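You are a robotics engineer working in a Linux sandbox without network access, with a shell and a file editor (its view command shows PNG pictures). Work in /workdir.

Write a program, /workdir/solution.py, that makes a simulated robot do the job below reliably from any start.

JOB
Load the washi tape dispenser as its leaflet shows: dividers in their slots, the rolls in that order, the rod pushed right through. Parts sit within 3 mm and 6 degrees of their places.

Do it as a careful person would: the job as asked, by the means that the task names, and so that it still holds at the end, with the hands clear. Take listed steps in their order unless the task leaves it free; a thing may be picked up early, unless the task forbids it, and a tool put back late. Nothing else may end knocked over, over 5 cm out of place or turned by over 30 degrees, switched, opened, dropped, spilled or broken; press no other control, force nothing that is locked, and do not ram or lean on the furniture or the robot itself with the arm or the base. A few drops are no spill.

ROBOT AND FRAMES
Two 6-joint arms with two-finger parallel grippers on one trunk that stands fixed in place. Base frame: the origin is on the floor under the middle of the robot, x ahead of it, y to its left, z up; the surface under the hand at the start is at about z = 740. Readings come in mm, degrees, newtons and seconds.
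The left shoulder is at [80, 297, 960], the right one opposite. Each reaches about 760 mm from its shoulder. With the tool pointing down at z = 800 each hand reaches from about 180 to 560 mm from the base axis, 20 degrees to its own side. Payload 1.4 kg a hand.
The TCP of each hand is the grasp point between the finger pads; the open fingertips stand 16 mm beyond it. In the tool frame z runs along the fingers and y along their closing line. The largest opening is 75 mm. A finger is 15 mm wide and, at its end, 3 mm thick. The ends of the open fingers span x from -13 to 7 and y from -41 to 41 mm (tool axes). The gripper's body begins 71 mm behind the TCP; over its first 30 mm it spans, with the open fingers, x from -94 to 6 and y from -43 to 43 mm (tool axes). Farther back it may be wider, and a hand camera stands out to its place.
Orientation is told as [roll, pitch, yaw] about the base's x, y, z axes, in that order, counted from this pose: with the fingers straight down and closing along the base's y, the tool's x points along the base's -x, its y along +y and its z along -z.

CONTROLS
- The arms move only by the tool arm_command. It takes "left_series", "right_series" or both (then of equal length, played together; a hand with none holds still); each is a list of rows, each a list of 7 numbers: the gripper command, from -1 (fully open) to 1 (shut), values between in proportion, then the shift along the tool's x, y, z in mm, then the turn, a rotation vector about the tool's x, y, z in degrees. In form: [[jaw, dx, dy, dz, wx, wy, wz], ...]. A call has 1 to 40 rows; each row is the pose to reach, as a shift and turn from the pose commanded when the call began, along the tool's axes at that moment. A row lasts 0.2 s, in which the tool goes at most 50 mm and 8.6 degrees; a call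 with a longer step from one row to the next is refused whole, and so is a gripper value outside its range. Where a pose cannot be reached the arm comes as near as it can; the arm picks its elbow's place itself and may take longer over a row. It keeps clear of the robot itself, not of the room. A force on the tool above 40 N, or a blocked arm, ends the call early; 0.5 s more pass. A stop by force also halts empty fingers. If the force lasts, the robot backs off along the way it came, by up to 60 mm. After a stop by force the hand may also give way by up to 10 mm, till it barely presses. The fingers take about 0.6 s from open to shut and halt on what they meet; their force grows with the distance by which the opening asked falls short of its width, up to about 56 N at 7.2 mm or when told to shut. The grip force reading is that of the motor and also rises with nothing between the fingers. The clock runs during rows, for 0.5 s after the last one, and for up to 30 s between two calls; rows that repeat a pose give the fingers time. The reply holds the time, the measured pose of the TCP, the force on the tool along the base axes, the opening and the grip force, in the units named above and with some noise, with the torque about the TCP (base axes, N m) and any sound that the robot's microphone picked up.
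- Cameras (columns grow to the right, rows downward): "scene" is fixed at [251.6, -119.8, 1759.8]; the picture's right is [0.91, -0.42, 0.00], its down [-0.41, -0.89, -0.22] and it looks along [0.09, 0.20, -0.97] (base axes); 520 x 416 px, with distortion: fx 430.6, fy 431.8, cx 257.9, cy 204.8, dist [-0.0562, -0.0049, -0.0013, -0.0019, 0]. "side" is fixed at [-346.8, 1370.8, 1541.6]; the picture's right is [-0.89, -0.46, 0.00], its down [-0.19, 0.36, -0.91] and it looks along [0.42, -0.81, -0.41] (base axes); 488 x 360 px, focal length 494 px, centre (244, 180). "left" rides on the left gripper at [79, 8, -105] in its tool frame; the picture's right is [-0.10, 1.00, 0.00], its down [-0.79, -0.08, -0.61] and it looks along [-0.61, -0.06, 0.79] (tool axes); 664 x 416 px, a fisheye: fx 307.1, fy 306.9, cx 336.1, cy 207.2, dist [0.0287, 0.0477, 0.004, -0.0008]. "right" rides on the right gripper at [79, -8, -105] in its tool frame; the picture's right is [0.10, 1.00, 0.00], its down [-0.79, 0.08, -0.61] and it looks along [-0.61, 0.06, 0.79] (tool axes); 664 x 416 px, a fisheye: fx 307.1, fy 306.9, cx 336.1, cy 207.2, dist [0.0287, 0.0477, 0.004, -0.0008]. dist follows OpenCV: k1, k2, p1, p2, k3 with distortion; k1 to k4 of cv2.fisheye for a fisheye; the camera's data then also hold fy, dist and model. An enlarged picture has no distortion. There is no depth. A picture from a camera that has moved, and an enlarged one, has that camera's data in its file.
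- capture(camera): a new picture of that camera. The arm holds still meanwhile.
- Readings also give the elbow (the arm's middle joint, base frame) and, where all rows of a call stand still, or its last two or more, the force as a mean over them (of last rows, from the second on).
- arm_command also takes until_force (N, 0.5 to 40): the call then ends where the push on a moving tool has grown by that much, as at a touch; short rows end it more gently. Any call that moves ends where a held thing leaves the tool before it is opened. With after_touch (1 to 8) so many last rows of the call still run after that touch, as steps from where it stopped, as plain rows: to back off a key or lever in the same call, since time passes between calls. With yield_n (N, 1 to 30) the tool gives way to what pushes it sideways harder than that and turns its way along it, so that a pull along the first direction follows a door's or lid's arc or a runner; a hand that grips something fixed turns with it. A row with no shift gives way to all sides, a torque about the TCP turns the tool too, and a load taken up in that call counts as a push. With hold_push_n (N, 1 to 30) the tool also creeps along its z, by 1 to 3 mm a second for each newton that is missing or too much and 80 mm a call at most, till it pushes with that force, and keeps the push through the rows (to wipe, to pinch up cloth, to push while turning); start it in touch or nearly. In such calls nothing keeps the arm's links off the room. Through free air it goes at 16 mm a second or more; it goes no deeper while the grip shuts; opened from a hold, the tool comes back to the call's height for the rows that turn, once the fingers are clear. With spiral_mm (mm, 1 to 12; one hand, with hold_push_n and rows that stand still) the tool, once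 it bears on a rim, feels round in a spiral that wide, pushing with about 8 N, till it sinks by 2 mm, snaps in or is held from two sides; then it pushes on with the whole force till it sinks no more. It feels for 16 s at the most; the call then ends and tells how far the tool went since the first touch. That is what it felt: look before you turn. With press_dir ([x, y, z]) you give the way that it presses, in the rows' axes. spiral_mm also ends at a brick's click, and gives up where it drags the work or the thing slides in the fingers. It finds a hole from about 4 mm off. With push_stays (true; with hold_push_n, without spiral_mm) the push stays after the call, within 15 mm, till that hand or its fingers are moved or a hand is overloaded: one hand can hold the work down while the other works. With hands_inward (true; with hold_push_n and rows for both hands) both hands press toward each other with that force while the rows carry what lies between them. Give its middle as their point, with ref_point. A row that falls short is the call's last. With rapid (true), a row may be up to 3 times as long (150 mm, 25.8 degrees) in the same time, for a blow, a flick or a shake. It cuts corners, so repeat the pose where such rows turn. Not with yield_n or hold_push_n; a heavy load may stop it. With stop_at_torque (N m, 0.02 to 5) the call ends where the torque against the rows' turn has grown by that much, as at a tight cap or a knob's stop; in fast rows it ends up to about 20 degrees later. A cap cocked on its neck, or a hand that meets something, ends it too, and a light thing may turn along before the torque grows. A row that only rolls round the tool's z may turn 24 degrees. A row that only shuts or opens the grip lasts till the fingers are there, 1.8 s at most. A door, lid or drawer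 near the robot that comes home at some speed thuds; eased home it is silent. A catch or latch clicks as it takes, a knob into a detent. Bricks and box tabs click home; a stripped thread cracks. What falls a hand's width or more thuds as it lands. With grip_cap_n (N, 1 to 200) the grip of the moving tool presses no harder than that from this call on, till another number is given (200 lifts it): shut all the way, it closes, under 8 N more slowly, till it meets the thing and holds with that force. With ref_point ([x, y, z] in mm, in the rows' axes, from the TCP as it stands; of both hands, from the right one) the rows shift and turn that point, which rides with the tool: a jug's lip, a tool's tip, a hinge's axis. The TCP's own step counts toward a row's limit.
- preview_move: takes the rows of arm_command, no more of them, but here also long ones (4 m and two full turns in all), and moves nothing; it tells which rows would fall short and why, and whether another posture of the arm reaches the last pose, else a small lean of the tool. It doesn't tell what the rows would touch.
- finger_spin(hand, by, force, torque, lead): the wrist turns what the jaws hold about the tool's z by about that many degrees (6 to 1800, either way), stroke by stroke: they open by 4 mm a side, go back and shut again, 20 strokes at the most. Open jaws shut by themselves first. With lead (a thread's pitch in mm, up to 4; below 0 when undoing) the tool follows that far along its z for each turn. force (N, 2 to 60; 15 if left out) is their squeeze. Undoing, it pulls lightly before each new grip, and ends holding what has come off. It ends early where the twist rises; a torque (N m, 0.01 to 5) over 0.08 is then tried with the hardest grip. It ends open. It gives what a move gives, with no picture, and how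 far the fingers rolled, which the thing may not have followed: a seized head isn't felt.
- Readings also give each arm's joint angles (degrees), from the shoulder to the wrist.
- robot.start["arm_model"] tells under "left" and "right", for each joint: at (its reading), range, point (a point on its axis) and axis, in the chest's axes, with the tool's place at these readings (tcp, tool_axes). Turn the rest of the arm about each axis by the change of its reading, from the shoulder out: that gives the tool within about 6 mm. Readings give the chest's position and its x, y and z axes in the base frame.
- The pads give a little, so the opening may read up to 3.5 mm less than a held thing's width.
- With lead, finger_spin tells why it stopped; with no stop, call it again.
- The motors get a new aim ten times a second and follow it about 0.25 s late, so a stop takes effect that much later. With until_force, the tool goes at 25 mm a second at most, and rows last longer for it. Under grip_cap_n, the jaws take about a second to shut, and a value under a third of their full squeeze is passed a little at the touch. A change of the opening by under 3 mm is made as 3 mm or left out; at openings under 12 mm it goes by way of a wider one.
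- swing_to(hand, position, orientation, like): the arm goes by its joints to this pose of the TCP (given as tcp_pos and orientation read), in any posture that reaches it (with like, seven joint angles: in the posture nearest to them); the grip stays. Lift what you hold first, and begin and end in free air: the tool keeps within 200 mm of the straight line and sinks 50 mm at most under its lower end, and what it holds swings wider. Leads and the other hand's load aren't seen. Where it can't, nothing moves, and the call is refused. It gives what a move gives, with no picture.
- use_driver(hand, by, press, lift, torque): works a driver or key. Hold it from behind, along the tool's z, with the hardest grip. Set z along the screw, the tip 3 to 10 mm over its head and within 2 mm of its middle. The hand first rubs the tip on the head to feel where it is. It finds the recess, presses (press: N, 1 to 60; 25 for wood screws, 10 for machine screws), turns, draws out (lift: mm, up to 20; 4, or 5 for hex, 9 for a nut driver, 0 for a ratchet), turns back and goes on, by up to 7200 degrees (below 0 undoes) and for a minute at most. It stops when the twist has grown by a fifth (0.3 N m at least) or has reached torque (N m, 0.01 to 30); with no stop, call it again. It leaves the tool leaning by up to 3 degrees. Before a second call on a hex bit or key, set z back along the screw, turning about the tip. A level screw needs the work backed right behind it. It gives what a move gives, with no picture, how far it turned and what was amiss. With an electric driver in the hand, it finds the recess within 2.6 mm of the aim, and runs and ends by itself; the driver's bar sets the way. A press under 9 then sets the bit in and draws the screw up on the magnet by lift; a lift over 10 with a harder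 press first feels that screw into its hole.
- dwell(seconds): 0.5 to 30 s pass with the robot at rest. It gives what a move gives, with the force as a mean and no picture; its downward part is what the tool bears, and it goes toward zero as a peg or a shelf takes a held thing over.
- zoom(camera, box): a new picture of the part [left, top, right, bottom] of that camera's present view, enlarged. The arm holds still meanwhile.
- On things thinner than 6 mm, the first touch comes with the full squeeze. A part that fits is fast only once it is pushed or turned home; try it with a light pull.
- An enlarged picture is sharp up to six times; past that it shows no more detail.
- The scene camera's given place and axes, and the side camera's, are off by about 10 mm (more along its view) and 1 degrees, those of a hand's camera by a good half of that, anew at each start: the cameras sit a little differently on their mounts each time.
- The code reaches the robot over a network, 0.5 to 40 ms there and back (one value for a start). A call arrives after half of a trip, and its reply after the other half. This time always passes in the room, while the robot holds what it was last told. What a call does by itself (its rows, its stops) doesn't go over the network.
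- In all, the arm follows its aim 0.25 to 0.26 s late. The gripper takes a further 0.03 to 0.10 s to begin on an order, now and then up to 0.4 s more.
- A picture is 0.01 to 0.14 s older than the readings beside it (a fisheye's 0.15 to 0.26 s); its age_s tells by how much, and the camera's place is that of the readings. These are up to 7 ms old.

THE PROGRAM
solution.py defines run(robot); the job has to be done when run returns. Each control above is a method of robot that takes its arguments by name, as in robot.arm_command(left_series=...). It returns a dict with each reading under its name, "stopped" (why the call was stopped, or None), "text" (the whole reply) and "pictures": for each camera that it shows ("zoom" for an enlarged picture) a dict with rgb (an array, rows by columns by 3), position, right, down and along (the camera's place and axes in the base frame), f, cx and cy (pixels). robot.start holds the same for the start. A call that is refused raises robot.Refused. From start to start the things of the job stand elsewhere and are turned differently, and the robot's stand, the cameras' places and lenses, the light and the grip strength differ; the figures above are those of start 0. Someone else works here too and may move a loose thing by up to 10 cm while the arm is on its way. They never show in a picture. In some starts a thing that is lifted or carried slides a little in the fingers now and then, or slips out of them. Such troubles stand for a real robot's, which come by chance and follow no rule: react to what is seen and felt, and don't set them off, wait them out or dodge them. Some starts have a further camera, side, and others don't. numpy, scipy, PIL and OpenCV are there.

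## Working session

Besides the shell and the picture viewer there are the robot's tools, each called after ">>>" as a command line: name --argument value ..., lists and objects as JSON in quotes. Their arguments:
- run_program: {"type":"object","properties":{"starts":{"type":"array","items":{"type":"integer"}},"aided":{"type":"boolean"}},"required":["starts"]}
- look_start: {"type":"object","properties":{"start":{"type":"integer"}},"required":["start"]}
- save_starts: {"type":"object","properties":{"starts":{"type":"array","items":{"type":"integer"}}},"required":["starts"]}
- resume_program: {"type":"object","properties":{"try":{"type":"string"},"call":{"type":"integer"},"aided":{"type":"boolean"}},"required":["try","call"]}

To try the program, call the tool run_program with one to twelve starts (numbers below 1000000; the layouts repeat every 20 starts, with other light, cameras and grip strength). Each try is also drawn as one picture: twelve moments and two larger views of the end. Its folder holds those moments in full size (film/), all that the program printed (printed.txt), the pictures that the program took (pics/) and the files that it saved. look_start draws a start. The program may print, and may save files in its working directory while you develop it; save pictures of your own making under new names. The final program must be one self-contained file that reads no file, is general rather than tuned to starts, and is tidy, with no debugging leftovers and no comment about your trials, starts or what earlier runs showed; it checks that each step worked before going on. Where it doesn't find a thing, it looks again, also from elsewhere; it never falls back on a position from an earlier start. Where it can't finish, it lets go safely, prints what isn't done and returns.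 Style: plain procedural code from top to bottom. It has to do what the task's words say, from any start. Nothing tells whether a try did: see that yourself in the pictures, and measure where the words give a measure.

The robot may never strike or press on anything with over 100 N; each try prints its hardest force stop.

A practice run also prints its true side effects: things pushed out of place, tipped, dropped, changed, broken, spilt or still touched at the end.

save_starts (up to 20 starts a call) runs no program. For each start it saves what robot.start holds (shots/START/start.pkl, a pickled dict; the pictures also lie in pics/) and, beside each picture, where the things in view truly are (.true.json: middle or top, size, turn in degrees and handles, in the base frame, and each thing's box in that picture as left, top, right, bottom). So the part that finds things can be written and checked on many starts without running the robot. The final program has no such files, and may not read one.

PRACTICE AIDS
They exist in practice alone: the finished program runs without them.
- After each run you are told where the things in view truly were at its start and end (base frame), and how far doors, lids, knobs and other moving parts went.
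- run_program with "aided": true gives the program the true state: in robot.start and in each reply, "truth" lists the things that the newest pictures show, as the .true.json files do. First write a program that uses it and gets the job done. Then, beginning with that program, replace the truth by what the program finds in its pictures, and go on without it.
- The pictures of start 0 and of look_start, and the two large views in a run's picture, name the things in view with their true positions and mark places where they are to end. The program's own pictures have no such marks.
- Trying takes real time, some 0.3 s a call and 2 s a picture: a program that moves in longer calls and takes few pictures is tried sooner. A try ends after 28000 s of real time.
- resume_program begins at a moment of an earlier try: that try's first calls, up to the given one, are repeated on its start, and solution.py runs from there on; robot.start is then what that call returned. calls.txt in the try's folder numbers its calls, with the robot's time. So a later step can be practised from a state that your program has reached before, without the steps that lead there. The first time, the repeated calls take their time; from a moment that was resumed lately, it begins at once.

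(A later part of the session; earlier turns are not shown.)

```bash
cd /workdir; cat src/50_parts.py src/60_main.py; cat dbg.py mk.sh lg sm ed.py
```

```text
# ---------------------------------------------------------------- holding and steering a part

def new_divider():
    return {"name": "divider", "shape": DIVIDER, "hand": "right", "colour": "dark wood", "place": None,
            "middle": (0, 0, 24), "height": 24, "radius": 28, "turns": 180, "yaw step": 10,
            "thickness": 4, "opening": 22, "squeeze": 45, "aim": (2.5, 1.2, 2), "sway": (1.5, 1.5, 3),
            "play": (3, 0.7, 3, 1, 4, 1), "pivot": (0, 1, 0), "lead": (0, 0, 0)}


def new_roll(colour):
    return {"name": colour + " roll", "shape": ROLL, "hand": "left", "colour": colour, "place": None,
            "middle": (0, 0, 0), "height": 23, "radius": 25, "turns": 180, "yaw step": 10,
            "thickness": 20, "opening": 38, "squeeze": 20, "aim": (2.5, 2, 1.3), "sway": (1.5, 0.01, 3),
            "play": (3, 1, 3, 1.5, 0.01, 1.5), "pivot": (0, 0, 0), "lead": (0, 0, 0)}


def new_rod():
    return {"name": "rod", "shape": ROD, "hand": "right", "colour": "wood", "place": None, "depth": None,
            "middle": (0, 52.5, 0), "height": 18, "radius": 72, "turns": 360, "yaw step": 4,
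            "thickness": 24, "opening": 36, "squeeze": 45, "aim": (1.5, 2, 1.5), "sway": (1.5, 0.01, 3),
            "play": (1, 3, 3, 4, 0.01, 2), "pivot": (1, 0, 0), "lead": (0, ROD_LENGTH, 0)}


def check_hold(rig, hand):
    part = rig[hand]["held"]
    if not 0.55 * part["thickness"] < reading(rig, hand, "width") < part["thickness"] + 5:
        raise Trouble("the " + part["name"] + " is not in the fingers")


def sight_held(rig, hand, holes=()):
    """Fit a hand and its load to both hands' pictures, the load's axis passing the holes at these y.

    Gives the load's twist in the dispenser's frame.
    """
    check_hold(rig, hand)
    part, tool, grip = rig[hand]["held"], tool_pose(rig, hand), rig[hand]["grip"]
    shape, dispenser, seated = part["shape"], rig["dispenser"], seated_screens(rig)
    points = apply(tool @ grip, shape["corners"])
    side = watch(rig, OTHER[hand], 5, points)
    own = look(rig, hand, np.vstack([dispenser_points(dispenser), points]), 5)
    fingers = hand_shape(float(reading(rig, hand, "width")))

    def load_pose(state):
        return tool @ step(*state[:6]) @ grip @ step(*state[6:])

    def scene(state):
        moved, pose = tool @ step(*state[:6]), load_pose(state)
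        view, screens = dict(own, pose=moved @ rig[hand]["mount"]), seated + [(fingers, moved)]
        return [(view, DISPENSER, dispenser, screens + [(shape, pose)]),
                (view, shape, pose, screens + [(DISPENSER, dispenser)]),
                (side, shape, pose, screens + [(DISPENSER, dispenser)])]

    def ties(state):
        middles = apply(inv(load_pose(state)) @ dispenser, np.reshape([(0, y, AXIS_Z) for y in holes], (-1, 3)))
        return middles[:, ::2].ravel() / 0.06

    def best_fit(starts, slack):
        spread = np.r_[2.5, 2.5, 2.5, 1, 1, 1, np.multiply(part["play"], slack)]
        fits = [adjust(scene, start, spread, ties) for start in starts]
        return max(fits, key=lambda fit: sum(share_of([count]) for count in fit[1]))

    def state_of(moved):
        return np.r_[twist(inv(tool) @ moved), np.zeros(6)]

    sightings = scene(np.zeros(12))
    by_own = dispenser @ inv(fit_dispenser(own, dispenser, sightings[0][3], 5)[0]) @ tool
    by_side = best_shift(*sightings[2], 5)[1] @ inv(grip)
    state, counts = best_fit([state_of(start) for start in (tool, by_own, by_side)], 1)
    if any(share_of([count]) < 0.42 and count[1] > 40 for count in counts[1:]):
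        starts = [state]
        for start in (tool, by_own):
            view, _, guess, screens = scene(state_of(start))[1]
            trials = [guess @ step(0, 0, 0, *np.multiply(part["pivot"], turn)) for turn in range(-24, 25, 6)]
            pose, _ = locate([side, view], shape, guess, np.multiply(part["play"], 4), screens, trials, 15, 3)
            starts.append(np.r_[twist(inv(tool) @ start), twist(inv(guess) @ pose)])
        state, counts = best_fit(starts, 4)
    found = load_pose(state)  #dev
    log("held", part["name"], side["share"], np.array([share_of([c]) for c in counts]), in_dispenser(rig, found @ frame(part["lead"])), "dT", state[:6].round(1), "dG", state[6:].round(1), "F", reading(rig, hand, "contact_force"), rig["readings"]["time_s"], _N[0] + 1)  #dev
    for k in (1, 2): draw(scene(state)[k][0], [(shape, found), (DISPENSER, dispenser)], "held", scene(state)[k][3] + [(shape, found)])  #dev
    if share_of(counts[1:]) < 0.3:
        raise Trouble("the " + part["name"] + " is not to be seen in the fingers")
    rig[hand]["error"] = gap(tool @ step(*state[:6]), read_pose(rig, hand))
    rig[hand]["grip"] = grip @ step(*state[6:])
    return in_dispenser(rig, held_pose(rig, hand))


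def carry(rig, hand, place, pace=20.0):
    """Bring the held part to a pose given in the dispenser's frame."""
    move(rig, hand, rig["dispenser"] @ place @ inv(rig[hand]["grip"]), pace)
    check_hold(rig, hand)


def bring(rig, hand, place):
    """Carry the held part to a pose above the dispenser, and take new bearings there."""
    carry(rig, hand, place)
    watch(rig, hand, 30)
    sight_held(rig, hand)


def steer(rig, hand, place, tolerance, tries=5):
    """Carry and look until the held part's leading point is at its place within the tolerances."""
    lead = frame(rig[hand]["held"]["lead"])
    for _ in range(tries):
        carry(rig, hand, place, 8)
        found = sight_held(rig, hand)
        if (np.abs(twist(step(*found) @ lead) - twist(place @ lead)) < tolerance).all():
            break
    return found


def sight_loose(rig, hand, part, span):
    """Find a loose part near where it was last seen, in this hand's own reckoning. Gives its pose."""
    guess = rig["dispenser"] @ part["place"]
    view = look(rig, hand, apply(guess, part["shape"]["corners"]), 14 + 1.5 * span)
    screens = screens_for(rig, part)
    trials = swings(view, guess, (-4, 0, 4), (0.92, 0.96, 1, 1.04, 1.08)) if span > 6 else [guess]
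    pose, share = locate([view], part["shape"], guess, (span, span, span, *part["sway"]), screens, trials, span)
    log("loose", part["name"], share, twist(inv(guess) @ pose), _N[0] + 1)  #dev
    draw(view, [(part["shape"], pose)], "loose", screens)  #dev
    if share < 0.5 or (part["shape"] is ROLL and roll_colour(rig, hand, view, pose) != part["colour"]):
        raise Trouble("the " + part["name"] + " is not where it was")
    part["place"] = inv(rig["dispenser"]) @ pose
    return pose


def close_in(rig, hand, part, grasp):
    """Bring the open fingers round a part that was just seen, and grip it."""
    for _ in range(5):
        move(rig, hand, rig["dispenser"] @ part["place"] @ grasp, 8)
        miss = np.abs(inv(sight_loose(rig, hand, part, 5)) @ tool_pose(rig, hand) - grasp)[:3, 3]
        if (miss < part["aim"]).all():
            break
    if miss.max() > 5:
        raise Trouble("the fingers do not get round the " + part["name"])
    grip = inv(tool_pose(rig, hand)) @ rig["dispenser"] @ part["place"]
    grip[1, 3] = inv(grasp)[1, 3]
    set_jaws(rig, hand, 0, grip_cap_n=part["squeeze"])
    log("closed", reading(rig, hand, "width"), reading(rig, hand, "grip_force"), rig["readings"]["time_s"])  #dev
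    rig[hand].update(held=part, grip=grip)
    check_hold(rig, hand)


def pick(rig, hand, part, grasp):
    """Come down on a part under the camera's eye, grip it and lift it clear."""
    rig[hand]["jaw"] = 1 - part["opening"] / 37.5
    travel(rig, hand, shifted(rig["dispenser"] @ part["place"] @ grasp, (0, 0, 50)))
    move(rig, hand, shifted(sight_loose(rig, hand, part, 20) @ grasp, (0, 0, 26)), 12)
    sight_loose(rig, hand, part, 5)
    close_in(rig, hand, part, grasp)
    lift(rig, hand, 24, 8)
    check_hold(rig, hand)
    lift(rig, hand, 48)


def fetch(rig, part, grasps, places, enough):
    """Have a part in a hand, by the first grasp that leaves the joints enough room. Gives the hand."""
    for hand in HANDS:
        if rig[hand]["held"] is part:
            return hand
    if part["place"] is None:
        find_part(rig, part)
    hand = "left" if part["place"][1, 3] > 0 and part["shape"] is not ROD else "right"
    poses = [rig["dispenser"] @ place for place in [part["place"], shifted(part["place"], (0, 0, 70))] + places]
    rooms = [min(leeway(rig, hand, pose @ grasp) for pose in poses) for grasp in grasps]
    log("rooms", np.array(rooms).round())  #dev
    if max(rooms) < -3:
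        raise Trouble("the " + part["name"] + " is out of reach")
    take_post(rig, OTHER[hand])
    pick(rig, hand, part, grasps[int(np.argmax(np.minimum(rooms, enough)))])
    return hand


def let_go(rig, hand, width):
    rig[hand]["held"]["place"] = inv(rig["dispenser"]) @ held_pose(rig, hand)
    rig[hand]["held"] = None
    set_jaws(rig, hand, width)


def confirm_seat(rig, hand, part, place, tolerance):
    """Lift the open hand off a part, and see with both hands that it has come to rest at its place."""
    for rise in (45, 25):
        lift(rig, hand, rise, 10)
        guess = rig["dispenser"] @ place
        views = [watch(rig, eye, 6, apply(guess, part["shape"]["corners"])) for eye in (hand, OTHER[hand])]
        fits = [refine(views, part["shape"], guess @ step(0, y, z), guess, (2, 2, 6, *part["sway"]), screens_for(rig, part))
                for y in (0, -1.5, 1.5) for z in (0, 4, 9, 16)]
        pose, share = max(fits, key=lambda fit: fit[1])
        log("RESULT", part["name"], share, in_dispenser(rig, pose) - twist(place), rig["readings"]["time_s"])  #dev
        for view in views: draw(view, [(part["shape"], pose), (DISPENSER, rig["dispenser"])], "seated", screens_for(rig, part) + [(part["shape"], pose)])  #dev
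        seen = share > 0.4 and (part["shape"] is not ROLL or roll_colour(rig, hand, views[0], pose) == part["colour"])
        part["place"] = inv(rig["dispenser"]) @ pose if seen else None
        if seen and (np.abs(twist(part["place"]) - twist(place)) < tolerance).all():
            return rig["seated"].append(part)
    raise Trouble("the " + part["name"] + " does not sit at its place")


# ---------------------------------------------------------------- dividers and rolls

LEANS = (25, 30, 35, 40, 45, 15, 5)


def lower_corners(rig, hand):
    """The held divider's near and far lower corner in the dispenser's frame."""
    return apply(inv(rig["dispenser"]) @ held_pose(rig, hand), [(-28, 0, 0), (28, 0, 0)])


def feel_slot(rig, hand, corner, stride, reaches):
    """Bear lightly on a lower corner, and stride to and fro by these reaches in y until it sinks."""
    start, axes = lower_corners(rig, hand), rig["dispenser"][:3, :3]
    for reach in (0, *reaches):
        for _ in range(9):
            moved, force = lower_corners(rig, hand) - start, reading(rig, hand, "contact_force")[2]
            log("  feel", corner, reach, start[corner] * (1, 0, 1) + moved[corner], reading(rig, hand, "contact_force"))  #dev
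            if start[corner, 2] + moved[corner, 2] < SLOT_TOP - 2:
                return
            if moved[corner, 1] / reach > 1 if reach else force > 3:
                break
            keep = np.array([(-0.4 * moved[corner, 0], 0, np.clip(0.6 * (force - 4), -2, 2)), (0, 0.5 * (moved[1, 2] - moved[0, 2]), 0)])
            play(rig, hand, ramp((keep @ axes.T).ravel() + np.sign(reach) * stride, 3, 3))


def set_divider(rig, part, y):
    """Feel a pitched divider's far corner into the slot, then its near corner, and press it down upright."""
    grasps = [frame((2, 0, 41), tool_axes(0, lean)) for lean in LEANS]
    hand = fetch(rig, part, grasps, [step(0, y, SLOT_FLOOR), step(0, y, 72)], 18)
    bring(rig, hand, step(0, y, 72))
    steer(rig, hand, step(-3, y, 60, ry=5), (3, 2, 3, 1.5, 2, 1.5))
    forces = [3, 5, 8, 14, 22]
    for attempt in range(14):
        near, far = lower_corners(rig, hand)
        reaches = np.array([3, -3, 5, -5]) * (-1) ** attempt
        if max(near[2], far[2]) < SLOT_FLOOR + 1.2 or not forces:
            break
        if far[2] > SLOT_TOP - 1.3:
            steer(rig, hand, step(-3, y, 30.5, ry=5), (1.6, 1.5, 1.8, 1, 1.5, 1))
            feel_slot(rig, hand, 1, np.r_[1.5 * rig["dispenser"][:3, 1], 0, 0, 0], reaches)
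        elif near[2] > SLOT_TOP - 1.3:
            steer(rig, hand, step(1.2, (near[1] + far[1]) / 2, 24.7, ry=4.5), (1.5, 2, 1.3, 2, 1, 3), 3)
            feel_slot(rig, hand, 0, np.r_[0, 0, 0, 1.5 * tool_pose(rig, hand)[:3, 2]], reaches)
        else:
            upright = step(0, y, near[2]) @ inv(rig[hand]["grip"])
            change = gap(upright, inv(rig["dispenser"]) @ tool_pose(rig, hand)) * (1, 0.5, 0, 1, 1, 0.5)
            press(rig, hand, ramp(change, 16, 7) + zigzag((0, 2, 0, 0, 0, 0), 16), forces.pop(0))
        sight_held(rig, hand)
    if lower_corners(rig, hand)[:, 2].mean() > SLOT_FLOOR + 2:
        raise Trouble("the divider does not go down its slot")
    let_go(rig, hand, 15)
    confirm_seat(rig, hand, part, step(0, y, SLOT_FLOOR), (2.5, 2.5, 2, 5, 5, 5))


def set_roll(rig, part, y):
    """Hold a roll by its rim, lower it between the dividers, and let it settle."""
    grasps = [frame((0, 0, 12), tool_axes(0, lean)) @ step(-3, 0, -16) for lean in LEANS]
    hand = fetch(rig, part, grasps, [step(0, y, 45), step(0, y, 95)], 18)
    bring(rig, hand, step(0, y, 95))
    steer(rig, hand, step(0, y, 84), (2, 1, 2.5, 1.2, 90, 1.2))
    carry(rig, hand, step(0, y, 70), 4)
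    sight_held(rig, hand)
    tips = apply(inv(rig[hand]["grip"]), box_corners((-8.3, 6), (0,), (16,)))
    low = max(AXIS_Z + 1, WALL_TOP + 2 - tips[:, 2].min())
    steer(rig, hand, step(0, y, low + 5), (2, 2, 2.5, 2, 90, 2))
    found = steer(rig, hand, step(0, y, low), (2, 2, 1.5, 2, 90, 2), 2)
    if found[2] > low + 6 or abs(found[1] - y) > 4:
        raise Trouble("the " + part["name"] + " does not go down between the dividers")
    let_go(rig, hand, 26)
    confirm_seat(rig, hand, part, step(0, y, 37), (3, 3.5, 3, 6, 90, 6))


# ---------------------------------------------------------------- the rod

def rod_at(depth, spin=0.0):
    """The rod's pose with its tip this far past the outside of the near wall."""
    return step(0, depth - WALL_Y - ROD_LENGTH, AXIS_Z, ry=spin)


def knob_grasp(lean, spin):
    return step(ry=spin) @ frame((0, -12, -5.5), tool_axes(90, 0, lean)) @ step(1, 0, -16)


def easiest_spin(rig, grasp, depths):
    """The turn about the rod's axis that leaves the joints most room at these depths."""
    upright = np.degrees(np.arctan2(grasp[0, 2], -grasp[2, 2]))
    return max((upright + turn for turn in (0, -12, 12, -24)), key=lambda spin: min(
        20, *(leeway(rig, "right", rig["dispenser"] @ rod_at(depth, spin) @ grasp) for depth in depths)))


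def brace(rig):
    """Hook the left fingertips over the far wall and lean on it, so that the dispenser can't slide or tip."""
    tips = [rig["dispenser"] @ frame((0, 64.5, WALL_TOP - 1), tool_axes(0, lean, -25)) @ step(z=-16) for lean in (10, 20, 30)]
    tip = max(tips, key=lambda pose: min(20, leeway(rig, "left", pose)))
    rig["left"]["jaw"] = 1 - 6.5 / 37.5
    travel(rig, "left", tip @ step(z=-45))
    watch(rig, "left", 30)
    for back in (18, 7, 7, 7, 7):
        move(rig, "left", tip @ step(z=-back), 10)
        watch(rig, "left", 5)
        if norm(twist(inv(tip) @ tool_pose(rig, "left"))[:3] + (0, 0, 7)) < 1.5:
            break
    rig["braced"] = True
    play(rig, "left", np.zeros((18, 6)), hold_push_n=25, push_stays=True)
    watch(rig, "left", 10)
    log("braced", twist(inv(tip) @ tool_pose(rig, "left")), reading(rig, "left", "contact_force"))  #dev
    if reading(rig, "left", "contact_force")[2] < 10 or norm(gap(tip, tool_pose(rig, "left"))[:3]) > 9:
        raise Trouble("the left hand has no hold on the dispenser")


def unbrace(rig):
    """Take the left hand off the wall; the first bit may be cut short as the fingers come free."""
    if rig["braced"]:
        rig["braced"] = False
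        clear = tool_pose(rig, "left") @ step(z=-50)
        play(rig, "left", ramp(0.5 * gap(clear, tool_pose(rig, "left")), 6, 5))
        move(rig, "left", clear, 10)


def sight_tip(rig, part):
    """The depth of the rod that the right hand holds or pushes, and how far its tip lies off the holes' axis."""
    if rig["right"]["held"]:
        sight_held(rig, "right", [y for y in (-62, -PITCH) if y + 3 < (part["depth"] or 0) - WALL_Y])
    else:
        watch(rig, "right", 6)
    x, y, z = apply(inv(rig["dispenser"]) @ held_pose(rig, "right"), part["lead"])
    depth, aside = y + WALL_Y, np.array([x, z - AXIS_Z])
    if part["depth"] or (depth > 6 and norm(aside) < 2.5):
        part["depth"] = depth
    return depth, aside


def aim_rod(rig, part, spin, aside):
    """Bring the tip before the hole. Each try ends with a move along the rod, so the joints' friction acts as in the push."""
    goal, back = rig["dispenser"] @ shifted(rod_at(-1.5, spin), (aside[0], 0, aside[1])), np.r_[-9 * rig["dispenser"][:3, 1], 0, 0, 0]
    for _ in range(8):
        change = gap(goal @ inv(rig["right"]["grip"]), tool_pose(rig, "right"))
        play(rig, "right", np.vstack([ramp(change + back, 4, 3), change + back - ramp(back, 6, 5)]))
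        depth, seen = sight_tip(rig, part)
        if norm(seen - aside) < 1 and abs(depth + 1.5) < 2.5:
            break


def push_rod(rig, part, spin, goal, extra, most):
    """Push the rod to a depth and by some extra strokes, but with no more than most newtons at the mouth.

    The wrist bends under the load, so each stroke also sets the hand straight and gives way to side
    forces; where the tip is held up, the knob is wiggled. In the end the load is taken off the arm.
    """
    depth, gain, push = in_dispenser(rig, held_pose(rig, "right"))[1] + WALL_Y + ROD_LENGTH, 0.0, 0.0
    line, grip = rig["dispenser"] @ rod_at(0, spin), rig["right"]["grip"]
    axes, way, knob = (line @ inv(grip))[:3, :3], line[:3, 1], (0, -15, 0)
    wiggle = np.vstack([zigzag((0, 0, -4, 2.5, 0, 0), 12), zigzag((4, 0, 0, 0, 0, 2), 8), np.zeros(6)])
    start, sent = tool_pose(rig, "right"), np.zeros(6)
    try:
        for _ in range(50):
            straight = frame(apply(line, knob) - axes @ apply(rig["right"]["grip"], knob), axes)
            change, force = gap(straight, tool_pose(rig, "right")), reading(rig, "right", "contact_force")
            change -= np.clip(change, -0.3, 0.3)
            if part["depth"]:
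                change[:3] += 0.6 * (force - np.clip(force, -4, 4))
            change[:3] += way * (np.clip(min(2 * gain, goal - depth), 7 if push < 26 else 4, 14) - way @ change[:3])
            sent += change
            rows = ramp(change, 7, 6)
            if part["depth"] and gain < 2.5 and push > 14 and depth < goal:
                rows = np.vstack([rows, change + wiggle])
            if play(rig, "right", rows)["stopped"]:
                start = None
                raise Trouble("the push on the rod was stopped")
            reached, aside = sight_tip(rig, part)
            depth, gain, push = reached, reached - depth, -way @ reading(rig, "right", "contact_force")
            log("  push", depth, push, len(rows), "knob", in_dispenser(rig, held_pose(rig, "right") @ frame(knob) @ step(ry=-spin)), reading(rig, "right", "contact_force"), reading(rig, "left", "contact_force"))  #dev
            extra -= depth >= goal
            if extra < 0 or push > (34 if part["depth"] else most) or (not part["depth"] and norm(aside) > 3.2):
                break
    finally:
        if start is not None:
            play(rig, "right", ramp(gap(tool_pose(rig, "right"), start) - sent, 12, 11))


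def measure_rod(rig, part):
    """Look down on the knob with the empty right hand, and see how deep the rod lies."""
    rig["right"]["jaw"], part["place"] = -1.0, rod_at(part["depth"])
    travel(rig, "right", rig["dispenser"] @ frame((10, part["place"][1, 3], 115), tool_axes(0, 28)))
    watch(rig, "right", 30)
    sight_loose(rig, "right", part, 14)
    part["depth"] = part["place"][1, 3] + WALL_Y + ROD_LENGTH
    log("RESULT rod", part["depth"], twist(part["place"]), rig["readings"]["time_s"])  #dev


def start_rod(rig, part):
    """Take the rod by its knob, leaning so that the camera sees its tip, and push it half way in."""
    grasps = [knob_grasp(lean, spin) for lean in (25, 20, 15, 10) for spin in (0, 12, -12, 24)]
    fetch(rig, part, grasps, [], 7)
    spin = easiest_spin(rig, inv(rig["right"]["grip"]), (-20, 90))
    bring(rig, "right", shifted(rod_at(-22, spin), (0, 0, 50)))
    steer(rig, "right", rod_at(-12, spin), (2, 3, 2, 1.5, 90, 1.5))
    brace(rig)
    for x, z, most in ((0, 0, 16), (0, 0, 22), (0, -2, 22), (0, 2, 22), (0, 0, 30), (1.5, 0, 30), (-1.5, 0, 30)):
        aim_rod(rig, part, spin, (x, z))
        push_rod(rig, part, spin, 70, 0, most)
        if part["depth"]:
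            let_go(rig, "right", 42)
            return move(rig, "right", tool_pose(rig, "right") @ step(z=-40), 8)
        carry(rig, "right", rod_at(-8, spin), 4)
        sight_held(rig, "right")
    raise Trouble("the rod does not find its hole")


def drive_rod(rig, part):
    """Push on the knob's end with the side of the shut fingertips until the knob meets the wall."""
    thumbs = [frame((0, -20, -2), tool_axes(0, lean, 13)) @ step(1, -2.8, -16) for lean in (20, 30, 10, 40)]
    thumb = max(thumbs, key=lambda thumb: min(15, *(leeway(rig, "right", rig["dispenser"] @ rod_at(depth) @ thumb)
                                                    for depth in (part["depth"], ROD_LENGTH + 40))))
    rig["right"].update(jaw=1.0, grip=inv(thumb))
    behind = rig["dispenser"] @ rod_at(part["depth"] - 9) @ thumb
    for height in (40, 0, 0):
        move(rig, "right", shifted(behind, (0, 0, height)), 10)
        watch(rig, "right", 10)
    push_rod(rig, part, 0, ROD_LENGTH - 1, 2, 34)
    move(rig, "right", shifted(tool_pose(rig, "right"), -12 * rig["dispenser"][:3, 1]), 6)
    lift(rig, "right", 50)


def set_rod(rig, part, _):
    """Start the rod and drive it home, while the left hand holds the dispenser."""
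    if part["depth"] is None:
        start_rod(rig, part)
    measure_rod(rig, part)
    if part["depth"] < ROD_LENGTH - 1.5:
        if not rig["braced"]:
            brace(rig)
        drive_rod(rig, part)
    unbrace(rig)
    measure_rod(rig, part)
    if part["depth"] < ROD_LENGTH - 1.5:
        raise Trouble("the rod is not right through")
    rig["seated"].append(part)


# ---------------------------------------------------------------- the job

def back_off(rig):
    """Get both hands up and away after a step has failed. A part that is still held stays in its hand."""
    for hand in HANDS[::-1]:
        part, width = rig[hand]["held"], float(reading(rig, hand, "width"))
        if part and part.get("depth"):
            let_go(rig, hand, 44)
        elif part and not 0.55 * part["thickness"] < width < part["thickness"] + 5:
            rig[hand]["held"], part["place"] = None, None
            set_jaws(rig, hand, max(width + 8, part["opening"]))
        elif part and part["shape"] is ROD:
            play(rig, hand, ramp(np.r_[-15 * rig["dispenser"][:3, 1], 0, 0, 0], 6, 5))
        for _ in range(2):
            rise = max(5, BOARD_Z + 160 - tool_pose(rig, hand)[2, 3])
            if not play(rig, hand, ramp([0, 0, rise, 0, 0, 0], 14, 13))["stopped"]:
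                break
    rig["braced"] = False


def persist(rig, work, part, y):
    """Set a part; after a failure, get clear, look at the table anew and try again."""
    for attempt in range(5):
        try:
            if attempt and not sight_dispenser(rig):
                find_dispenser(rig)
            return work(rig, part, y)
        except Trouble as trouble:
            print(f"Setting the {part['name']} failed: {trouble}.")
            log("TROUBLE", trouble, rig["readings"]["time_s"], rig["robot"].n)  #dev
            if part["place"] is not None and norm(part["place"][:2, 3]) > 70:
                part["place"] = None
            back_off(rig)
    raise Trouble("the " + part["name"] + " could not be set")


def put_down(rig, hand):
    """Lower a held part onto the free board in front of the dispenser, and let go of it there."""
    spot = rig["dispenser"] @ step(-110, outward(hand) * 150, rig[hand]["held"]["height"]) @ frame(-np.array(rig[hand]["held"]["middle"]))
    goal = spot @ inv(rig[hand]["grip"])
    travel(rig, hand, shifted(goal, (0, 0, 30)))
    move(rig, hand, shifted(goal, (0, 0, -30)), 4, until_force=6)
    let_go(rig, hand, 50)
    lift(rig, hand, 120)


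def run(robot):
    robot = Counted(robot)  #dev
    rig = new_rig(robot)
    undone = ["reading the leaflet", "the dividers", "the rolls", "the rod"]
    try:
        find_dispenser(rig)
        order = read_leaflet(rig)
        undone.pop(0)
        for y in (PITCH, 0, -PITCH):
            persist(rig, set_divider, new_divider(), y)
        undone.pop(0)
        checkpoint(rig, "div")  #dev
        for colour, bay in zip(order, (1.5, 0.5, -0.5, -1.5)):
            persist(rig, set_roll, new_roll(colour), bay * PITCH)
        undone.pop(0)
        checkpoint(rig, "rolls")  #dev
        persist(rig, set_rod, new_rod(), 0)
        print("Done: the dispenser holds its dividers, the rolls", ", ".join(order), "and the rod.")
    except Trouble as trouble:
        print(f"Stopped, as {trouble}. Not done: {', '.join(undone)}.")
    for hand in HANDS:
        try:
            if rig[hand]["held"]:
                put_down(rig, hand)
            rig[hand]["jaw"] = -1.0
            travel(rig, hand, frame((330, outward(hand) * 270, 980), tool_axes()))
        except Trouble as trouble:
            print(f"The {hand} hand could not get clear: {trouble}.")
# ---- development only
import time as _time
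_LOG=[]
def log(*a):
    s=' '.join(np.array2string(x,precision=2,suppress_small=True,max_line_width=200) if isinstance(x,np.ndarray) else (f'{x:.2f}' if isinstance(x,(float,np.floating)) else str(x)) for x in a)
    with open('log.txt','a') as f: f.write(s+'\n')
_N=[0]
def draw(view,items,name,screens=()):
    im=view['lens']['rgb'][:,:,::-1].copy()
    for (shape,pose),col in zip(items,[(0,0,255),(0,255,0),(255,0,255),(0,255,255)]*3):
        p,w=visible_edges(view,shape,pose,[s for s in screens if s[0] is not shape])
        if len(p):
            for u,v in edge_pixels(view,pose,p,w)[0]: cv2.circle(im,(int(u*16),int(v*16)),14,col,-1,shift=4)
    _N[0]+=1; cv2.imwrite(f'o{_N[0]:03d}_{name}.jpg',im,[1,88])
def truth(robot,name):
    t=robot.start['truth']
    t=t['things'] if isinstance(t,dict) else t
    return [x for x in t if name in x['name']]
import pickle as _pickle
class Counted:
    def __init__(s,robot,n=0): s.r=robot; s.n=n; s.start=robot.start; s.Refused=robot.Refused
    def __getattr__(s,name):
        f=getattr(s.r,name)
        def g(**k):
            s.n+=1
            return f(**k)
        return g
def checkpoint(rig,name):
    d={k:v for k,v in rig.items() if k!='robot'}; d['n']=rig['robot'].n
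    d['readings']={k:v for k,v in d['readings'].items() if k!='pictures'}
    _pickle.dump(d,open(f'cp_{name}.pkl','wb')); log('checkpoint',name,rig['robot'].n)
def restore(robot,path):
    d=_pickle.load(open('/workdir/runs/'+path,'rb')); d['robot']=Counted(robot,d['n']); return d
def save_map(flat,masks,picture):
    im=flat.copy()//3
    for k,c in (('on board',(40,40,40)),('board',(0,90,110)),('pale',(255,255,255)),('wood',(200,120,0)),('dark wood',(120,60,0)),('pink',(255,0,255)),('yellow',(255,255,0)),('green',(0,255,0)),('blue',(0,0,255))): im[masks[k]&(masks['on board']|(k in ROLL_COLOURS))]=c
    _N[0]+=1; cv2.imwrite(f'o{_N[0]:03d}_map.jpg',np.vstack([flat,im])[:,:,::-1],[1,88])
#!/bin/bash
cd /workdir; cat src/*.py dbg.py "$@" > solution.py; python3 -c "import solution"
#!/bin/bash
d=$(ls -d /workdir/runs/*_start$1 | tail -1); echo $d; sed 's/  */ /g; s/\[ /[/g; s/ \]/]/g' $d/log.txt
#!/bin/bash
# summary of the latest runs' logs
for s in "$@"; do d=$(ls -d /workdir/runs/*_start$s | tail -1); echo "== $d"; grep -E "^(RESULT|braced|TROUBLE|NOTE)" $d/log.txt | sed 's/  */ /g; s/\[ /[/g; s/ \]/]/g' | cut -c1-150; grep "  push" $d/log.txt | awk '{printf "%d:%d ", $2, $3} END {print ""}'; done
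def sub(path, old, new, count=1):
    s=open(path).read()
    assert old in s, (path, old[:60])
    open(path,'w').write(s.replace(old,new,count))
def span(path, a, b, new):
    s=open(path).read(); i=s.index(a); j=s.index(b,i) if b else len(s)
    open(path,'w').write(s[:i]+new+s[j:])
g='src/10_geometry.py'; f='src/20_fit.py'; a='src/30_arm.py'; s='src/40_survey.py'; p='src/50_parts.py'; m='src/60_main.py'
```

```bash
cd /workdir; ./lg 48 | sed -n '/RESULT pink/,$p' | cut -c1-200; ls runs/019_start48 | head -20; ls runs/019_start48/film
```

```text
RESULT pink roll 0.75 [0.63 1.57 0.03 0.25 0. -0.33] 219.80
 watch right 0.70 [0.2 -2. 0.2 -0.1 -0. -0.1] err [3.8 1.4 2.4 0.2 -1.1 0.3]
 watch left 0.67 [9.6 9.8 -7.4 0.4 -0.6 0.2] err [-5.9 8.3 -0.5 2.8 1.7 2.4]
squared [412.5 -80.2 748. 0. 0. 1.6] [-4.6 7.9 -0.5 2.8 1.7 2.1] [2.7 0.7 2.4 0.2 -1.1 -0.]
spot yellow roll left 26.37 0.81 [-9.95 279.55 23.53 0.17 -0. 0.12]
rooms [23. 27. 30. 29. 25. 14. -17.]
 watch right 0.68 [0.1 -0.3 0. -0.1 0.1 -0.] err [2.4 0.7 1.9 0.3 -1.2 0.]
loose yellow roll 0.71 [6.47 2.56 3.77 1.18 0. -0.1] 107
loose yellow roll 0.66 [0.02 -0.18 0.03 0.5 -0. 0.37] 108
loose yellow roll 0.66 [-0.77 -1.88 -0.59 0.02 -0. -0.1] 109
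loose yellow roll 0.73 [0.23 -0.98 0.26 -0.37 0. -0.45] 110
closed 19.8 18.3 235.40
 watch left 0.59 [-8.4 -8.7 6.4 -0.5 0.8 -0.] err [1.9 15.9 -6.7 3.3 0.9 2.1]
held yellow roll 0.68 [0.65 0.76 0.8] [6.1 20.61 89.41 2.83 -0.99 0.58] dT [0. 0.1 0. 0.1 -0. -0.] dG [-0.2 0.7 1. 2.3 -0. 0.6] F [-2.9 3.6 -0.1] 241.60 111
held yellow roll 0.68 [0.66 0.71 0.79] [-0.44 15.26 81.95 0.21 0.24 0.13] dT [0.6 0. 1.4 -0.2 0.3 0.] dG [0.3 -0.1 -0.1 -0.2 -0. 0.1] F [4.2 -5.1 -1.6] 243.80 113
held yellow roll 0.67 [0.66 0.62 0.78] [0.48 14.3 72.62 -0.36 0.18 0.04] dT [-0.3 -0.5 -1.2 0.3 0.1 0.1] dG [-0. -0. 0.3 -0.3 0. -0.] F [0.7 -1.5 1.6] 245.90 115
held yellow roll 0.66 [0.68 0.71 0.65] [0.18 15.75 54.44 0.2 -0.18 0.19] dT [-0.8 1.2 0.1 -0.1 -0.1 -0.3] dG [-0.3 0. -0.3 0.4 0. -0.1] F [1. -0.1 0.8] 247.80 117
held yellow roll 0.66 [0.66 0.71 0.64] [0.24 13.85 48.5 -0.45 -0.31 -0.19] dT [1. -0.3 0.3 0. -0. 0.1] dG [0.1 -0.2 -0.1 -0.2 0. -0.2] F [4.3 -5.5 1.9] 249.30 119
RESULT yellow roll 0.81 [0.24 -0.98 0.54 0.44 0. -0.13] 252.90
 watch right 0.71 [-0.8 1.4 -0. -0. -0.1 0.2] err [2.7 -1.3 2.5 0.2 -1.1 -0.2]
 watch left 0.66 [9.8 10.4 -8.1 0.6 -0.7 0.2] err [-4.1 7.9 -0.8 2.7 1.7 2.]
squared [412.4 -79.2 748. 0. 0. 1.7] [-4.6 8.8 -0.8 2.7 1.7 2.1] [2.9 -0.4 2.5 0.2 -1.1 -0.1]
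spot green roll left 28.09 0.73 [-10.27 123.81 22.73 0.1 -0. -0.04]
rooms [17. 21. 25. 28. 31. 2. -35.]
 watch right 0.67 [-0.1 -0.3 0.3 -0. 0. 0.1] err [2.5 -0. 2.1 0.3 -1.1 -0.2]
loose green roll 0.68 [-2.31 -5.97 5.98 0.56 -0. 0.6] 125
loose green roll 0.67 [0.45 -0.99 -0.53 -0.54 -0. -0.41] 126
loose green roll 0.70 [-0.28 -0.34 -0.29 -0.09 0. -0.29] 127
closed 19.8 19.2 268.00
 watch left 0.59 [-9.7 -9.3 7.5 -0.4 0.7 -0.2] err [3.4 17.4 -8.3 3.2 1. 2.3]
held green roll 0.67 [0.65 0.74 0.78] [8.25 -5.8 91.62 -0.52 -1.34 0.51] dT [0.2 0.4 0.2 0. -0.3 -0.] dG [0.2 -0.2 1.9 -0.5 -0. 0.3] F [-1.1 1.6 -0.4] 272.80 128
held green roll 0.68 [0.63 0.69 0.79] [-0.1 -15.33 87.23 -0.17 -0.06 0.06] dT [-1.1 0.1 -0.2 -0.1 -0.1 0.] dG [-0. -0. 0. -0.2 -0. 0.] F [-2. 2.8 -0.8] 275.10 130
held green roll 0.68 [0.64 0.53 0.73] [-1.39 -14.79 83.34 0.45 0.13 -0.08] dT [-0.1 -0.7 -0.2 -0.2 -0. 0.2] dG [-0.7 -0.1 0. 0.1 0. -0.2] F [-4.4 7.1 0.2] 276.80 132
held green roll 0.66 [0.66 0.58 0.69] [-0.87 -14.22 68.94 -0.01 0.21 -0.15] dT [2.2 -0.8 -0.6 0.2 0.2 0.1] dG [0.5 0. 0. -0. -0. 0.] F [1.6 -2.3 -0.5] 278.90 134
held green roll 0.66 [0.66 0.56 0.69] [-0.28 -14.89 56.75 -0.21 0.16 0.03] dT [-0.8 0.3 -0.6 0.1 0.1 -0.1] dG [-0. 0.1 -0.1 0.1 -0. 0.1] F [-0.5 0.5 0.9] 280.60 136
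held green roll 0.65 [0.67 0.67 0.61] [0.86 -14.01 52.27 -0.29 -0.16 -0.13] dT [-0.3 0.5 0.4 0.1 -0. 0.] dG [0. -0.1 0. -0.2 -0. -0.2] F [0.9 -0.4 1.1] 282.10 138
held green roll 0.64 [0.68 0.64 0.58] [0.82 -13.76 50.29 -0.14 0.1 -0.17] dT [-0.5 0.3 0.1 0. 0. -0.1] dG [0. -0. -0.1 -0.1 0. -0.] F [-1.5 2.3 0.1] 283.70 140
RESULT green roll 0.72 [0.72 0.61 0.11 0.35 -0. 0.14] 287.10
 watch right 0.70 [-0.3 -0.2 0.1 -0. 0. 0.] err [2.7 0.3 2.4 0.2 -1.2 -0.1]
 watch left 0.67 [10.8 10. -8.4 0.7 -0.9 -0.1] err [-4.3 9.1 -1.4 2.7 1.5 2.2]
squared [412.7 -79.7 748. 0. 0. 1.7] [-4.1 8.6 -1.4 2.7 1.5 2.2] [3.1 -0.3 2.4 0.2 -1.2 -0.1]
spot blue roll left 26.84 0.76 [-9.37 227.25 22.9 0.09 -0. 0.]
rooms [7. 13. 18. 22. 25. -30. -52.]
 watch right 0.67 [1.1 -1.3 0.1 -0.1 -0. -0.2] err [2.7 0.7 1.9 0.3 -1.1 0.]
loose blue roll 0.71 [3.43 -0.35 5.94 0.9 -0. 0.42] 146
loose blue roll 0.68 [0.45 -0.79 -0.36 -0.19 0. -0.29] 147
loose blue roll 0.68 [-0.65 -0.92 -0.44 0.04 -0. -0.1] 148
loose blue roll 0.69 [-0.39 -1.2 0.52 -0.03 -0. -0.19] 149
closed 19.8 20. 303.50
 watch left 0.60 [-11.5 -9.5 7.2 -0.8 1. -0.] err [5.1 16.7 -8.9 3.5 0.5 2.3]
held blue roll 0.66 [0.66 0.72 0.77] [10.11 -33.36 90.42 -0.09 -1.02 0.14] dT [0.2 0.4 -0.5 0.2 -0. -0.1] dG [-0.1 -0.2 -0.3 -0.5 0. 0.1] F [-2.6 4.8 -2.] 309.70 150
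held blue roll 0.65 [0.65 0.68 0.77] [2.51 -43.02 83.14 -0.42 -0.66 0.16] dT [-0.8 0.7 1.1 -0.1 -0.1 0.1] dG [-0.2 0. 0.1 -0.3 -0. 0.1] F [-2.4 2.7 -0.2] 311.90 152
held blue roll 0.65 [0.65 0.71 0.75] [0.74 -43.44 84.11 0.32 -0.01 0.11] dT [-0.3 -0.2 -0.4 -0. 0. 0.] dG [0. 0. -0. -0. -0. 0.1] F [-2.8 4. -0.5] 313.50 154
held blue roll 0.65 [0.62 0.63 0.71] [-1.78 -42.55 69.43 0.26 0.25 0.17] dT [0.4 -0.3 -0.1 -0.1 0.2 0.] dG [-0.2 -0. 0.1 0. 0. -0.] F [0.2 -0.1 0.3] 315.60 156
held blue roll 0.63 [0.64 0.62 0.59] [-1.72 -43.26 54.4 0.08 0.5 0.12] dT [0.3 -0.2 -0.5 0.1 0.3 0.1] dG [0. -0. -0.1 0. -0. -0.] F [-2.1 4.1 0.] 317.20 158
held blue roll 0.63 [0.63 0.63 0.59] [-0.39 -44.68 48.48 -0.39 0.09 -0.79] dT [0.6 -0.1 -0.2 0.2 0.1 -0.] dG [0.3 -0.3 -0.2 0. -0. -0.3] F [0.9 -1.9 -0.4] 318.70 160
RESULT blue roll 0.72 [-0.12 -1.76 0.1 0.2 -0. 0.19] 322.30
checkpoint rolls 375
 watch left 0.61 [21.7 15.3 -10. 2.2 -2.7 -0.2] err [-8.7 7.5 -5.4 1.4 3. 2.3]
 watch right 0.60 [-11.9 -1. -0.2 0.2 2. 0.5] err [5.9 2.8 1.2 0. -3.1 -0.4]
squared [416.6 -83.1 748. 0. 0. 1.5] [-4. 4.3 -5.4 1.4 3. 2.1] [9. -0.5 1.2 0. -3.1 -0.7]
spot rod right 71.79 0.80 [-113.97 -308.7 17.32 -0.03 -0. 0.13]
rooms [-6. -1. -12. 5. -2. 2. -8. 7. 1. 5. -3. 9. 5. 8. 1. 12.]
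 watch left 0.70 [1.7 0.8 0.8 0. -0.1 0.2] err [-4.5 3.8 -6.3 1.3 3.1 1.9]
loose rod 0.80 [-1.34 7.12 4.35 1.21 -0. -0.37] 166
loose rod 0.81 [-0.14 0.16 -0.2 -0.02 -0. 0.09] 167
loose rod 0.84 [-0.4 -0.88 0.32 -0.02 -0. 0.03] 168
closed 22.7 45.1 342.00
 watch right 0.65 [5. 0.1 -0.5 -0.1 -1.4 -0.1] err [7. -0.7 1.7 0. -1.7 -0.5]
held rod 0.71 [0.66 0.84 0.71] [-5.71 -89.21 90.02 -0.16 -21.93 0.98] dT [-0.2 -0.5 0.2 -0.3 -0. 0.] dG [0.3 0.4 0.6 0.1 0. 0.4] F [-0.2 0.5 -1.9] 347.00 169
held rod 0.69 [0.62 0.91 0.76] [2.59 -75.29 39.64 0.18 -24.35 -0.65] dT [-0.1 1.4 -1.2 0.2 -0.2 0.] dG [-0. 0.1 -0. 0. 0. -0.1] F [-0.5 -1.6 0.7] 350.60 171
held rod 0.69 [0.57 0.91 0.78] [0.51 -76.33 37.1 0.27 -24.15 -0.22] dT [0.5 -0.4 -0. 0.2 -0. -0.2] dG [-0. 0.1 -0.1 -0. -0. -0.] F [-2.4 0.6 0.2] 352.20 173
 watch left 0.61 [-7.3 -7.5 2.6 -1.6 0.9 -0.2] err [0.9 8.6 -6.2 3. 2.3 2.3]
 watch left 0.62 [-2.1 -2.5 -0.5 -0.2 0. -0.3] err [2.4 10.9 -5.4 3.1 2.3 2.6]
 watch left 0.61 [-2.4 -1.4 -4. 0.3 0.1 -0.3] err [4.9 13.3 -2.1 2.8 2.2 2.9]
braced [-0.85 -2.22 -0.82 0.87 1.32 -0.87] [-2.1 13.6 23.5]
held rod 0.62 [0.64 0.9 0.7] [-1.57 -65.64 35.77 -0.17 -23.75 0.01] dT [-1.6 0.4 0.6 -0. -0.1 0.] dG [-0. 0. 0. -0. -0. -0.1] F [2. -1.1 -0.9] 367.40 175
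held rod 0.63 [0.63 0.9 0.67] [-0.29 -65.7 37.6 -0.19 -23.75 0.04] dT [-0.7 -0.2 0.5 -0. 0. -0.] dG [0. 0. -0. -0. -0. -0.] F [0.2 -0.6 -0.6] 370.60 177
held rod 0.63 [0.62 0.88 0.72] [0.13 -60.02 37.64 -0.13 -23.46 -0.14] dT [0.3 0.3 -0.5 -0.2 0.1 0.2] dG [0. 0.1 -0. 0.4 0. -0.2] F [0.2 -2.5 -0.5] 373.20 179
 push 4.88 2.50 7 knob [-0.26 -200.02 37.88 -0.1 0.44 -0.16] [0.2 -2.5 -0.5] [-0.4 11.7 22.8]
held rod 0.63 [0.65 0.9 0.71] [0.2 -59.65 37.18 -0.1 -23.51 -0.55] dT [0.6 -0. -0.1 0. 0.1 0.1] dG [0.2 -0.1 0.5 2.1 0. -1.1] F [2.9 -5.6 -0.6] 375.80 181
 push 5.25 5.67 7 knob [-1.16 -199.64 37.15 0.01 0.39 -0.56] [2.9 -5.6 -0.6] [-0.2 11.2 23.5]
held rod 0.63 [0.67 0.9 0.71] [0.24 -59.84 37.09 0.19 -23.51 -0.7] dT [0.9 0.2 -0.5 -0. 0.1 -0.] dG [0. -0. -0. 0. 0. -0.] F [-1.7 -6.3 -0.8] 378.30 183
 push 5.06 6.25 7 knob [-1.33 -199.83 36.3 0.33 0.38 -0.64] [-1.7 -6.3 -0.8] [-0.9 11.8 23.1]
held rod 0.63 [0.68 0.9 0.71] [0.24 -59.24 36.98 0.14 -23.36 -0.61] dT [0.4 0. -0.2 -0.1 0.1 0.] dG [-0. -0. -0.1 -0.4 -0. 0.2] F [-3.1 -7. -0.5] 380.90 185
 push 5.66 6.92 7 knob [-1.14 -199.24 36.34 0.27 0.54 -0.57] [-3.1 -7. -0.5] [-0.5 12.8 22.6]
held rod 0.63 [0.65 0.9 0.72] [0.19 -58.26 37.08 0.14 -23.52 -0.39] dT [0.2 0.2 -0.1 -0. 0.1 0.] dG [-0. 0. -0.1 -0.1 -0. 0.1] F [-0.6 -9.5 0.7] 383.50 187
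 push 6.64 9.48 7 knob [-0.66 -198.26 36.56 0.21 0.37 -0.35] [-0.6 -9.5 0.7] [-1.4 12.4 23.6]
held rod 0.63 [0.63 0.89 0.73] [0.06 -56.21 37.39 -0.15 -23.57 -0.46] dT [0.3 0.3 -0.1 0.1 0.1 0.] dG [-0. 0. -0.1 -0.4 0. 0.2] F [1.5 -10.8 0.2] 386.10 189
 push 8.69 10.84 7 knob [-1.1 -196.21 37.51 -0.05 0.32 -0.47] [1.5 -10.8 0.2] [0. 12.4 24.5]
held rod 0.63 [0.63 0.86 0.76] [0.08 -52.95 37.34 -0.47 -23.21 -0.34] dT [0.4 0.2 0.2 0. 0. 0.1] dG [-0.1 -0.2 -0. -0.7 0. 0.4] F [0.1 -11.9 -0.5] 388.80 191
 push 11.95 11.90 7 knob [-0.97 -192.94 38.28 -0.38 0.68 -0.43] [0.1 -11.9 -0.5] [0.3 12.5 23.3]
held rod 0.63 [0.62 0.87 0.74] [0.24 -44.36 37.45 0.01 -23.68 -0.78] dT [0. 0.3 -0. -0. 0. -0.] dG [-0. -0.2 -0. -0.7 0. 0.3] F [0.4 -12.2 -0.8] 391.30 193
 push 20.54 12.21 7 knob [-1.62 -184.35 37.04 0.17 0.21 -0.76] [0.4 -12.2 -0.8] [-0.4 12.4 22.7]
held rod 0.63 [0.62 0.86 0.7] [0.31 -32.66 37.01 -0.88 -23.62 -0.44] dT [0.9 0.4 -0.7 0. -0.1 0.2] dG [-0. -0.1 -0.2 -1.1 -0. 0.5] F [-0.5 -12. -2.5] 393.90 195
 push 32.24 11.98 7 knob [-1.18 -172.64 38.88 -0.76 0.27 -0.61] [-0.5 -12. -2.5] [0.1 12.5 23.]
held rod 0.64 [0.57 0.81 0.69] [0.7 -19.76 35.85 -2.27 -23.39 -0.5] dT [-0.5 0.4 0.7 -0. -0. -0.] dG [-0.1 0. -0.3 -1.3 0. 0.5] F [-2.6 -12.8 -1.3] 396.50 197
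 push 45.14 12.73 7 knob [-1.6 -159.64 41. -2.11 0.5 -0.95] [-2.6 -12.8 -1.3] [-0.3 12.5 23.1]
held rod 0.63 [0.53 0.66 0.3] [-0.07 -4.35 37.29 -0.14 -23.69 0.14] dT [-0.6 -1.4 0.1 -0.4 -0.1 -0.7] dG [-0.9 3.1 -1.6 2. 0. -1.1] F [-3.2 -14.1 0.2] 399.20 199
 push 60.55 14.01 7 knob [0.2 -144.35 37.69 -0.16 0.21 0.11] [-3.2 -14.1 0.2] [-0.7 12.7 23.2]
held rod 0.63 [0.53 0.65 0.41] [-0.1 2.69 37.27 -0.13 -23.35 0.17] dT [0.4 -0.6 0.5 -0.4 -0.1 -0.3] dG [0.1 -0.2 0.2 0.6 0. -0.3] F [-2.8 -17. -2.4] 402.50 201
 push 67.59 16.92 7 knob [0.24 -137.31 37.67 -0.16 0.55 0.14] [-2.8 -17. -2.4] [-2.6 14.6 23.9]
held rod 0.63 [0.46 0.65 0.47] [-0.04 5.19 37.34 -0.06 -23.9 0.06] dT [-0.3 -0.8 -0. -0.2 0.1 -0.5] dG [0.1 -0.2 0.2 0.8 0. -0.4] F [-2.6 -18.2 -2.7] 405.60 203
 push 70.09 18.13 7 knob [0.08 -134.81 37.52 -0.08 -0.01 0.05] [-2.6 -18.2 -2.7] [-2.1 16. 24.2]
 watch right 0.62 [-2.7 -12.6 -6.7 -1.6 2. 1.] err [3.2 7. 5.8 1.4 -3. -0.1]
loose rod 0.82 [1.73 -5.51 -0.1 -1.14 0. -0.11] 205
RESULT rod 64.57 [1.73 -125.33 37.3 -1.14 0. -0.11] 417.90
 watch right 0.61 [-3.1 2.8 3. 0.7 -0.5 0.5] err [5.7 5.4 4.7 0.7 -2.5 -0.6]
 push 60.54 1.43 7 knob [-1.39 -144.36 36.58 0.33 0.31 -0.] [1.2 -1.4 0.6] [-2. 12.2 23.1]
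 push 65.69 2.39 7 knob [-1.19 -139.18 35.48 -1.28 0.21 -0.32] [-0.5 -2.4 -1.2] [-2.3 12.2 21.9]
 push 65.83 5.74 7 knob [-1.03 -138.85 34.85 -3.12 0.36 -0.8] [-2.4 -5.8 -0.4] [-1.1 11.3 22.7]
 push 66.05 7.25 7 knob [-0.38 -138.71 34.7 -2.49 0.3 -0.73] [-2. -7.3 -1.3] [-2.2 12.2 23.]
 push 66.29 9.54 7 knob [-0.32 -138.47 34.79 -2.56 0.2 -0.36] [-2.2 -9.6 -0.8] [-1.4 13.5 22.5]
 push 66.70 12.33 7 knob [-0.47 -138.1 35.23 -2.03 0.26 -0.46] [1.2 -12.3 -2.3] [-0.1 12.5 23.1]
 push 67.82 14.17 7 knob [-1.09 -137. 34.93 -1.77 0.21 -0.75] [-0.8 -14.2 -2.5] [-1.4 12.7 22.5]
 push 84.23 10.50 28 knob [-1.9 -120.56 42.94 2.27 0.44 -0.2] [-3.7 -10.6 -0.3] [-2.5 12.8 23.6]
 push 95.28 13.15 7 knob [-0.1 -109.61 39.07 -0.42 0.09 -0.07] [-1.7 -13.2 1.] [-2.3 13.1 23.1]
 push 103.49 12.72 7 knob [-1.01 -101.34 38.89 -1.64 -0.1 -0.57] [1. -12.7 1.] [-0.4 12.8 23.]
 push 121.88 11.26 7 knob [-1.21 -83. 39.61 0.84 -0.25 -0.27] [2.6 -11.2 0.9] [-1.7 12.2 22.3]
 push 125.47 15.54 7 knob [-1.2 -79.43 40.2 -0.2 -0.22 -0.14] [-2.2 -15.6 1.3] [-1.4 13.8 23.2]
 push 125.48 17.35 7 knob [-0.83 -79.32 37.5 -2.06 -0.25 -0.55] [-1.8 -17.4 5.6] [-1.9 13.7 24.3]
 push 125.43 17.85 7 knob [-0.76 -79.33 36.95 -2.43 -0.42 -0.75] [2. -17.8 3.5] [0.1 12.8 22.7]
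 watch right 0.64 [3. -14. -1.5 -1.8 0.2 -1.2] err [1. 10.6 4.8 1.7 -2.6 0.1]
loose rod 0.83 [2.4 -0.19 -3.44 0.64 0. 0.59] 206
RESULT rod 125.24 [2.4 -64.66 33.96 0.64 0. 0.59] 470.90
calls.txt
cp_div.pkl
cp_rolls.pkl
film
film.png
log.txt
o001_map.jpg
o002_map.jpg
o003_map.jpg
o004_map.jpg
o005_spot.jpg
o006_map.jpg
o007_spot.jpg
o008_spot.jpg
o009_spot.jpg
o010_loose.jpg
o011_loose.jpg
o012_loose.jpg
o013_held.jpg
o014_held.jpg
00_0s.png
01_22s.png
02_47s.png
03_77s.png
04_100s.png
05_125s.png
06_155s.png
07_191s.png
08_237s.png
09_310s.png
10_386s.png
11_478s.png
```

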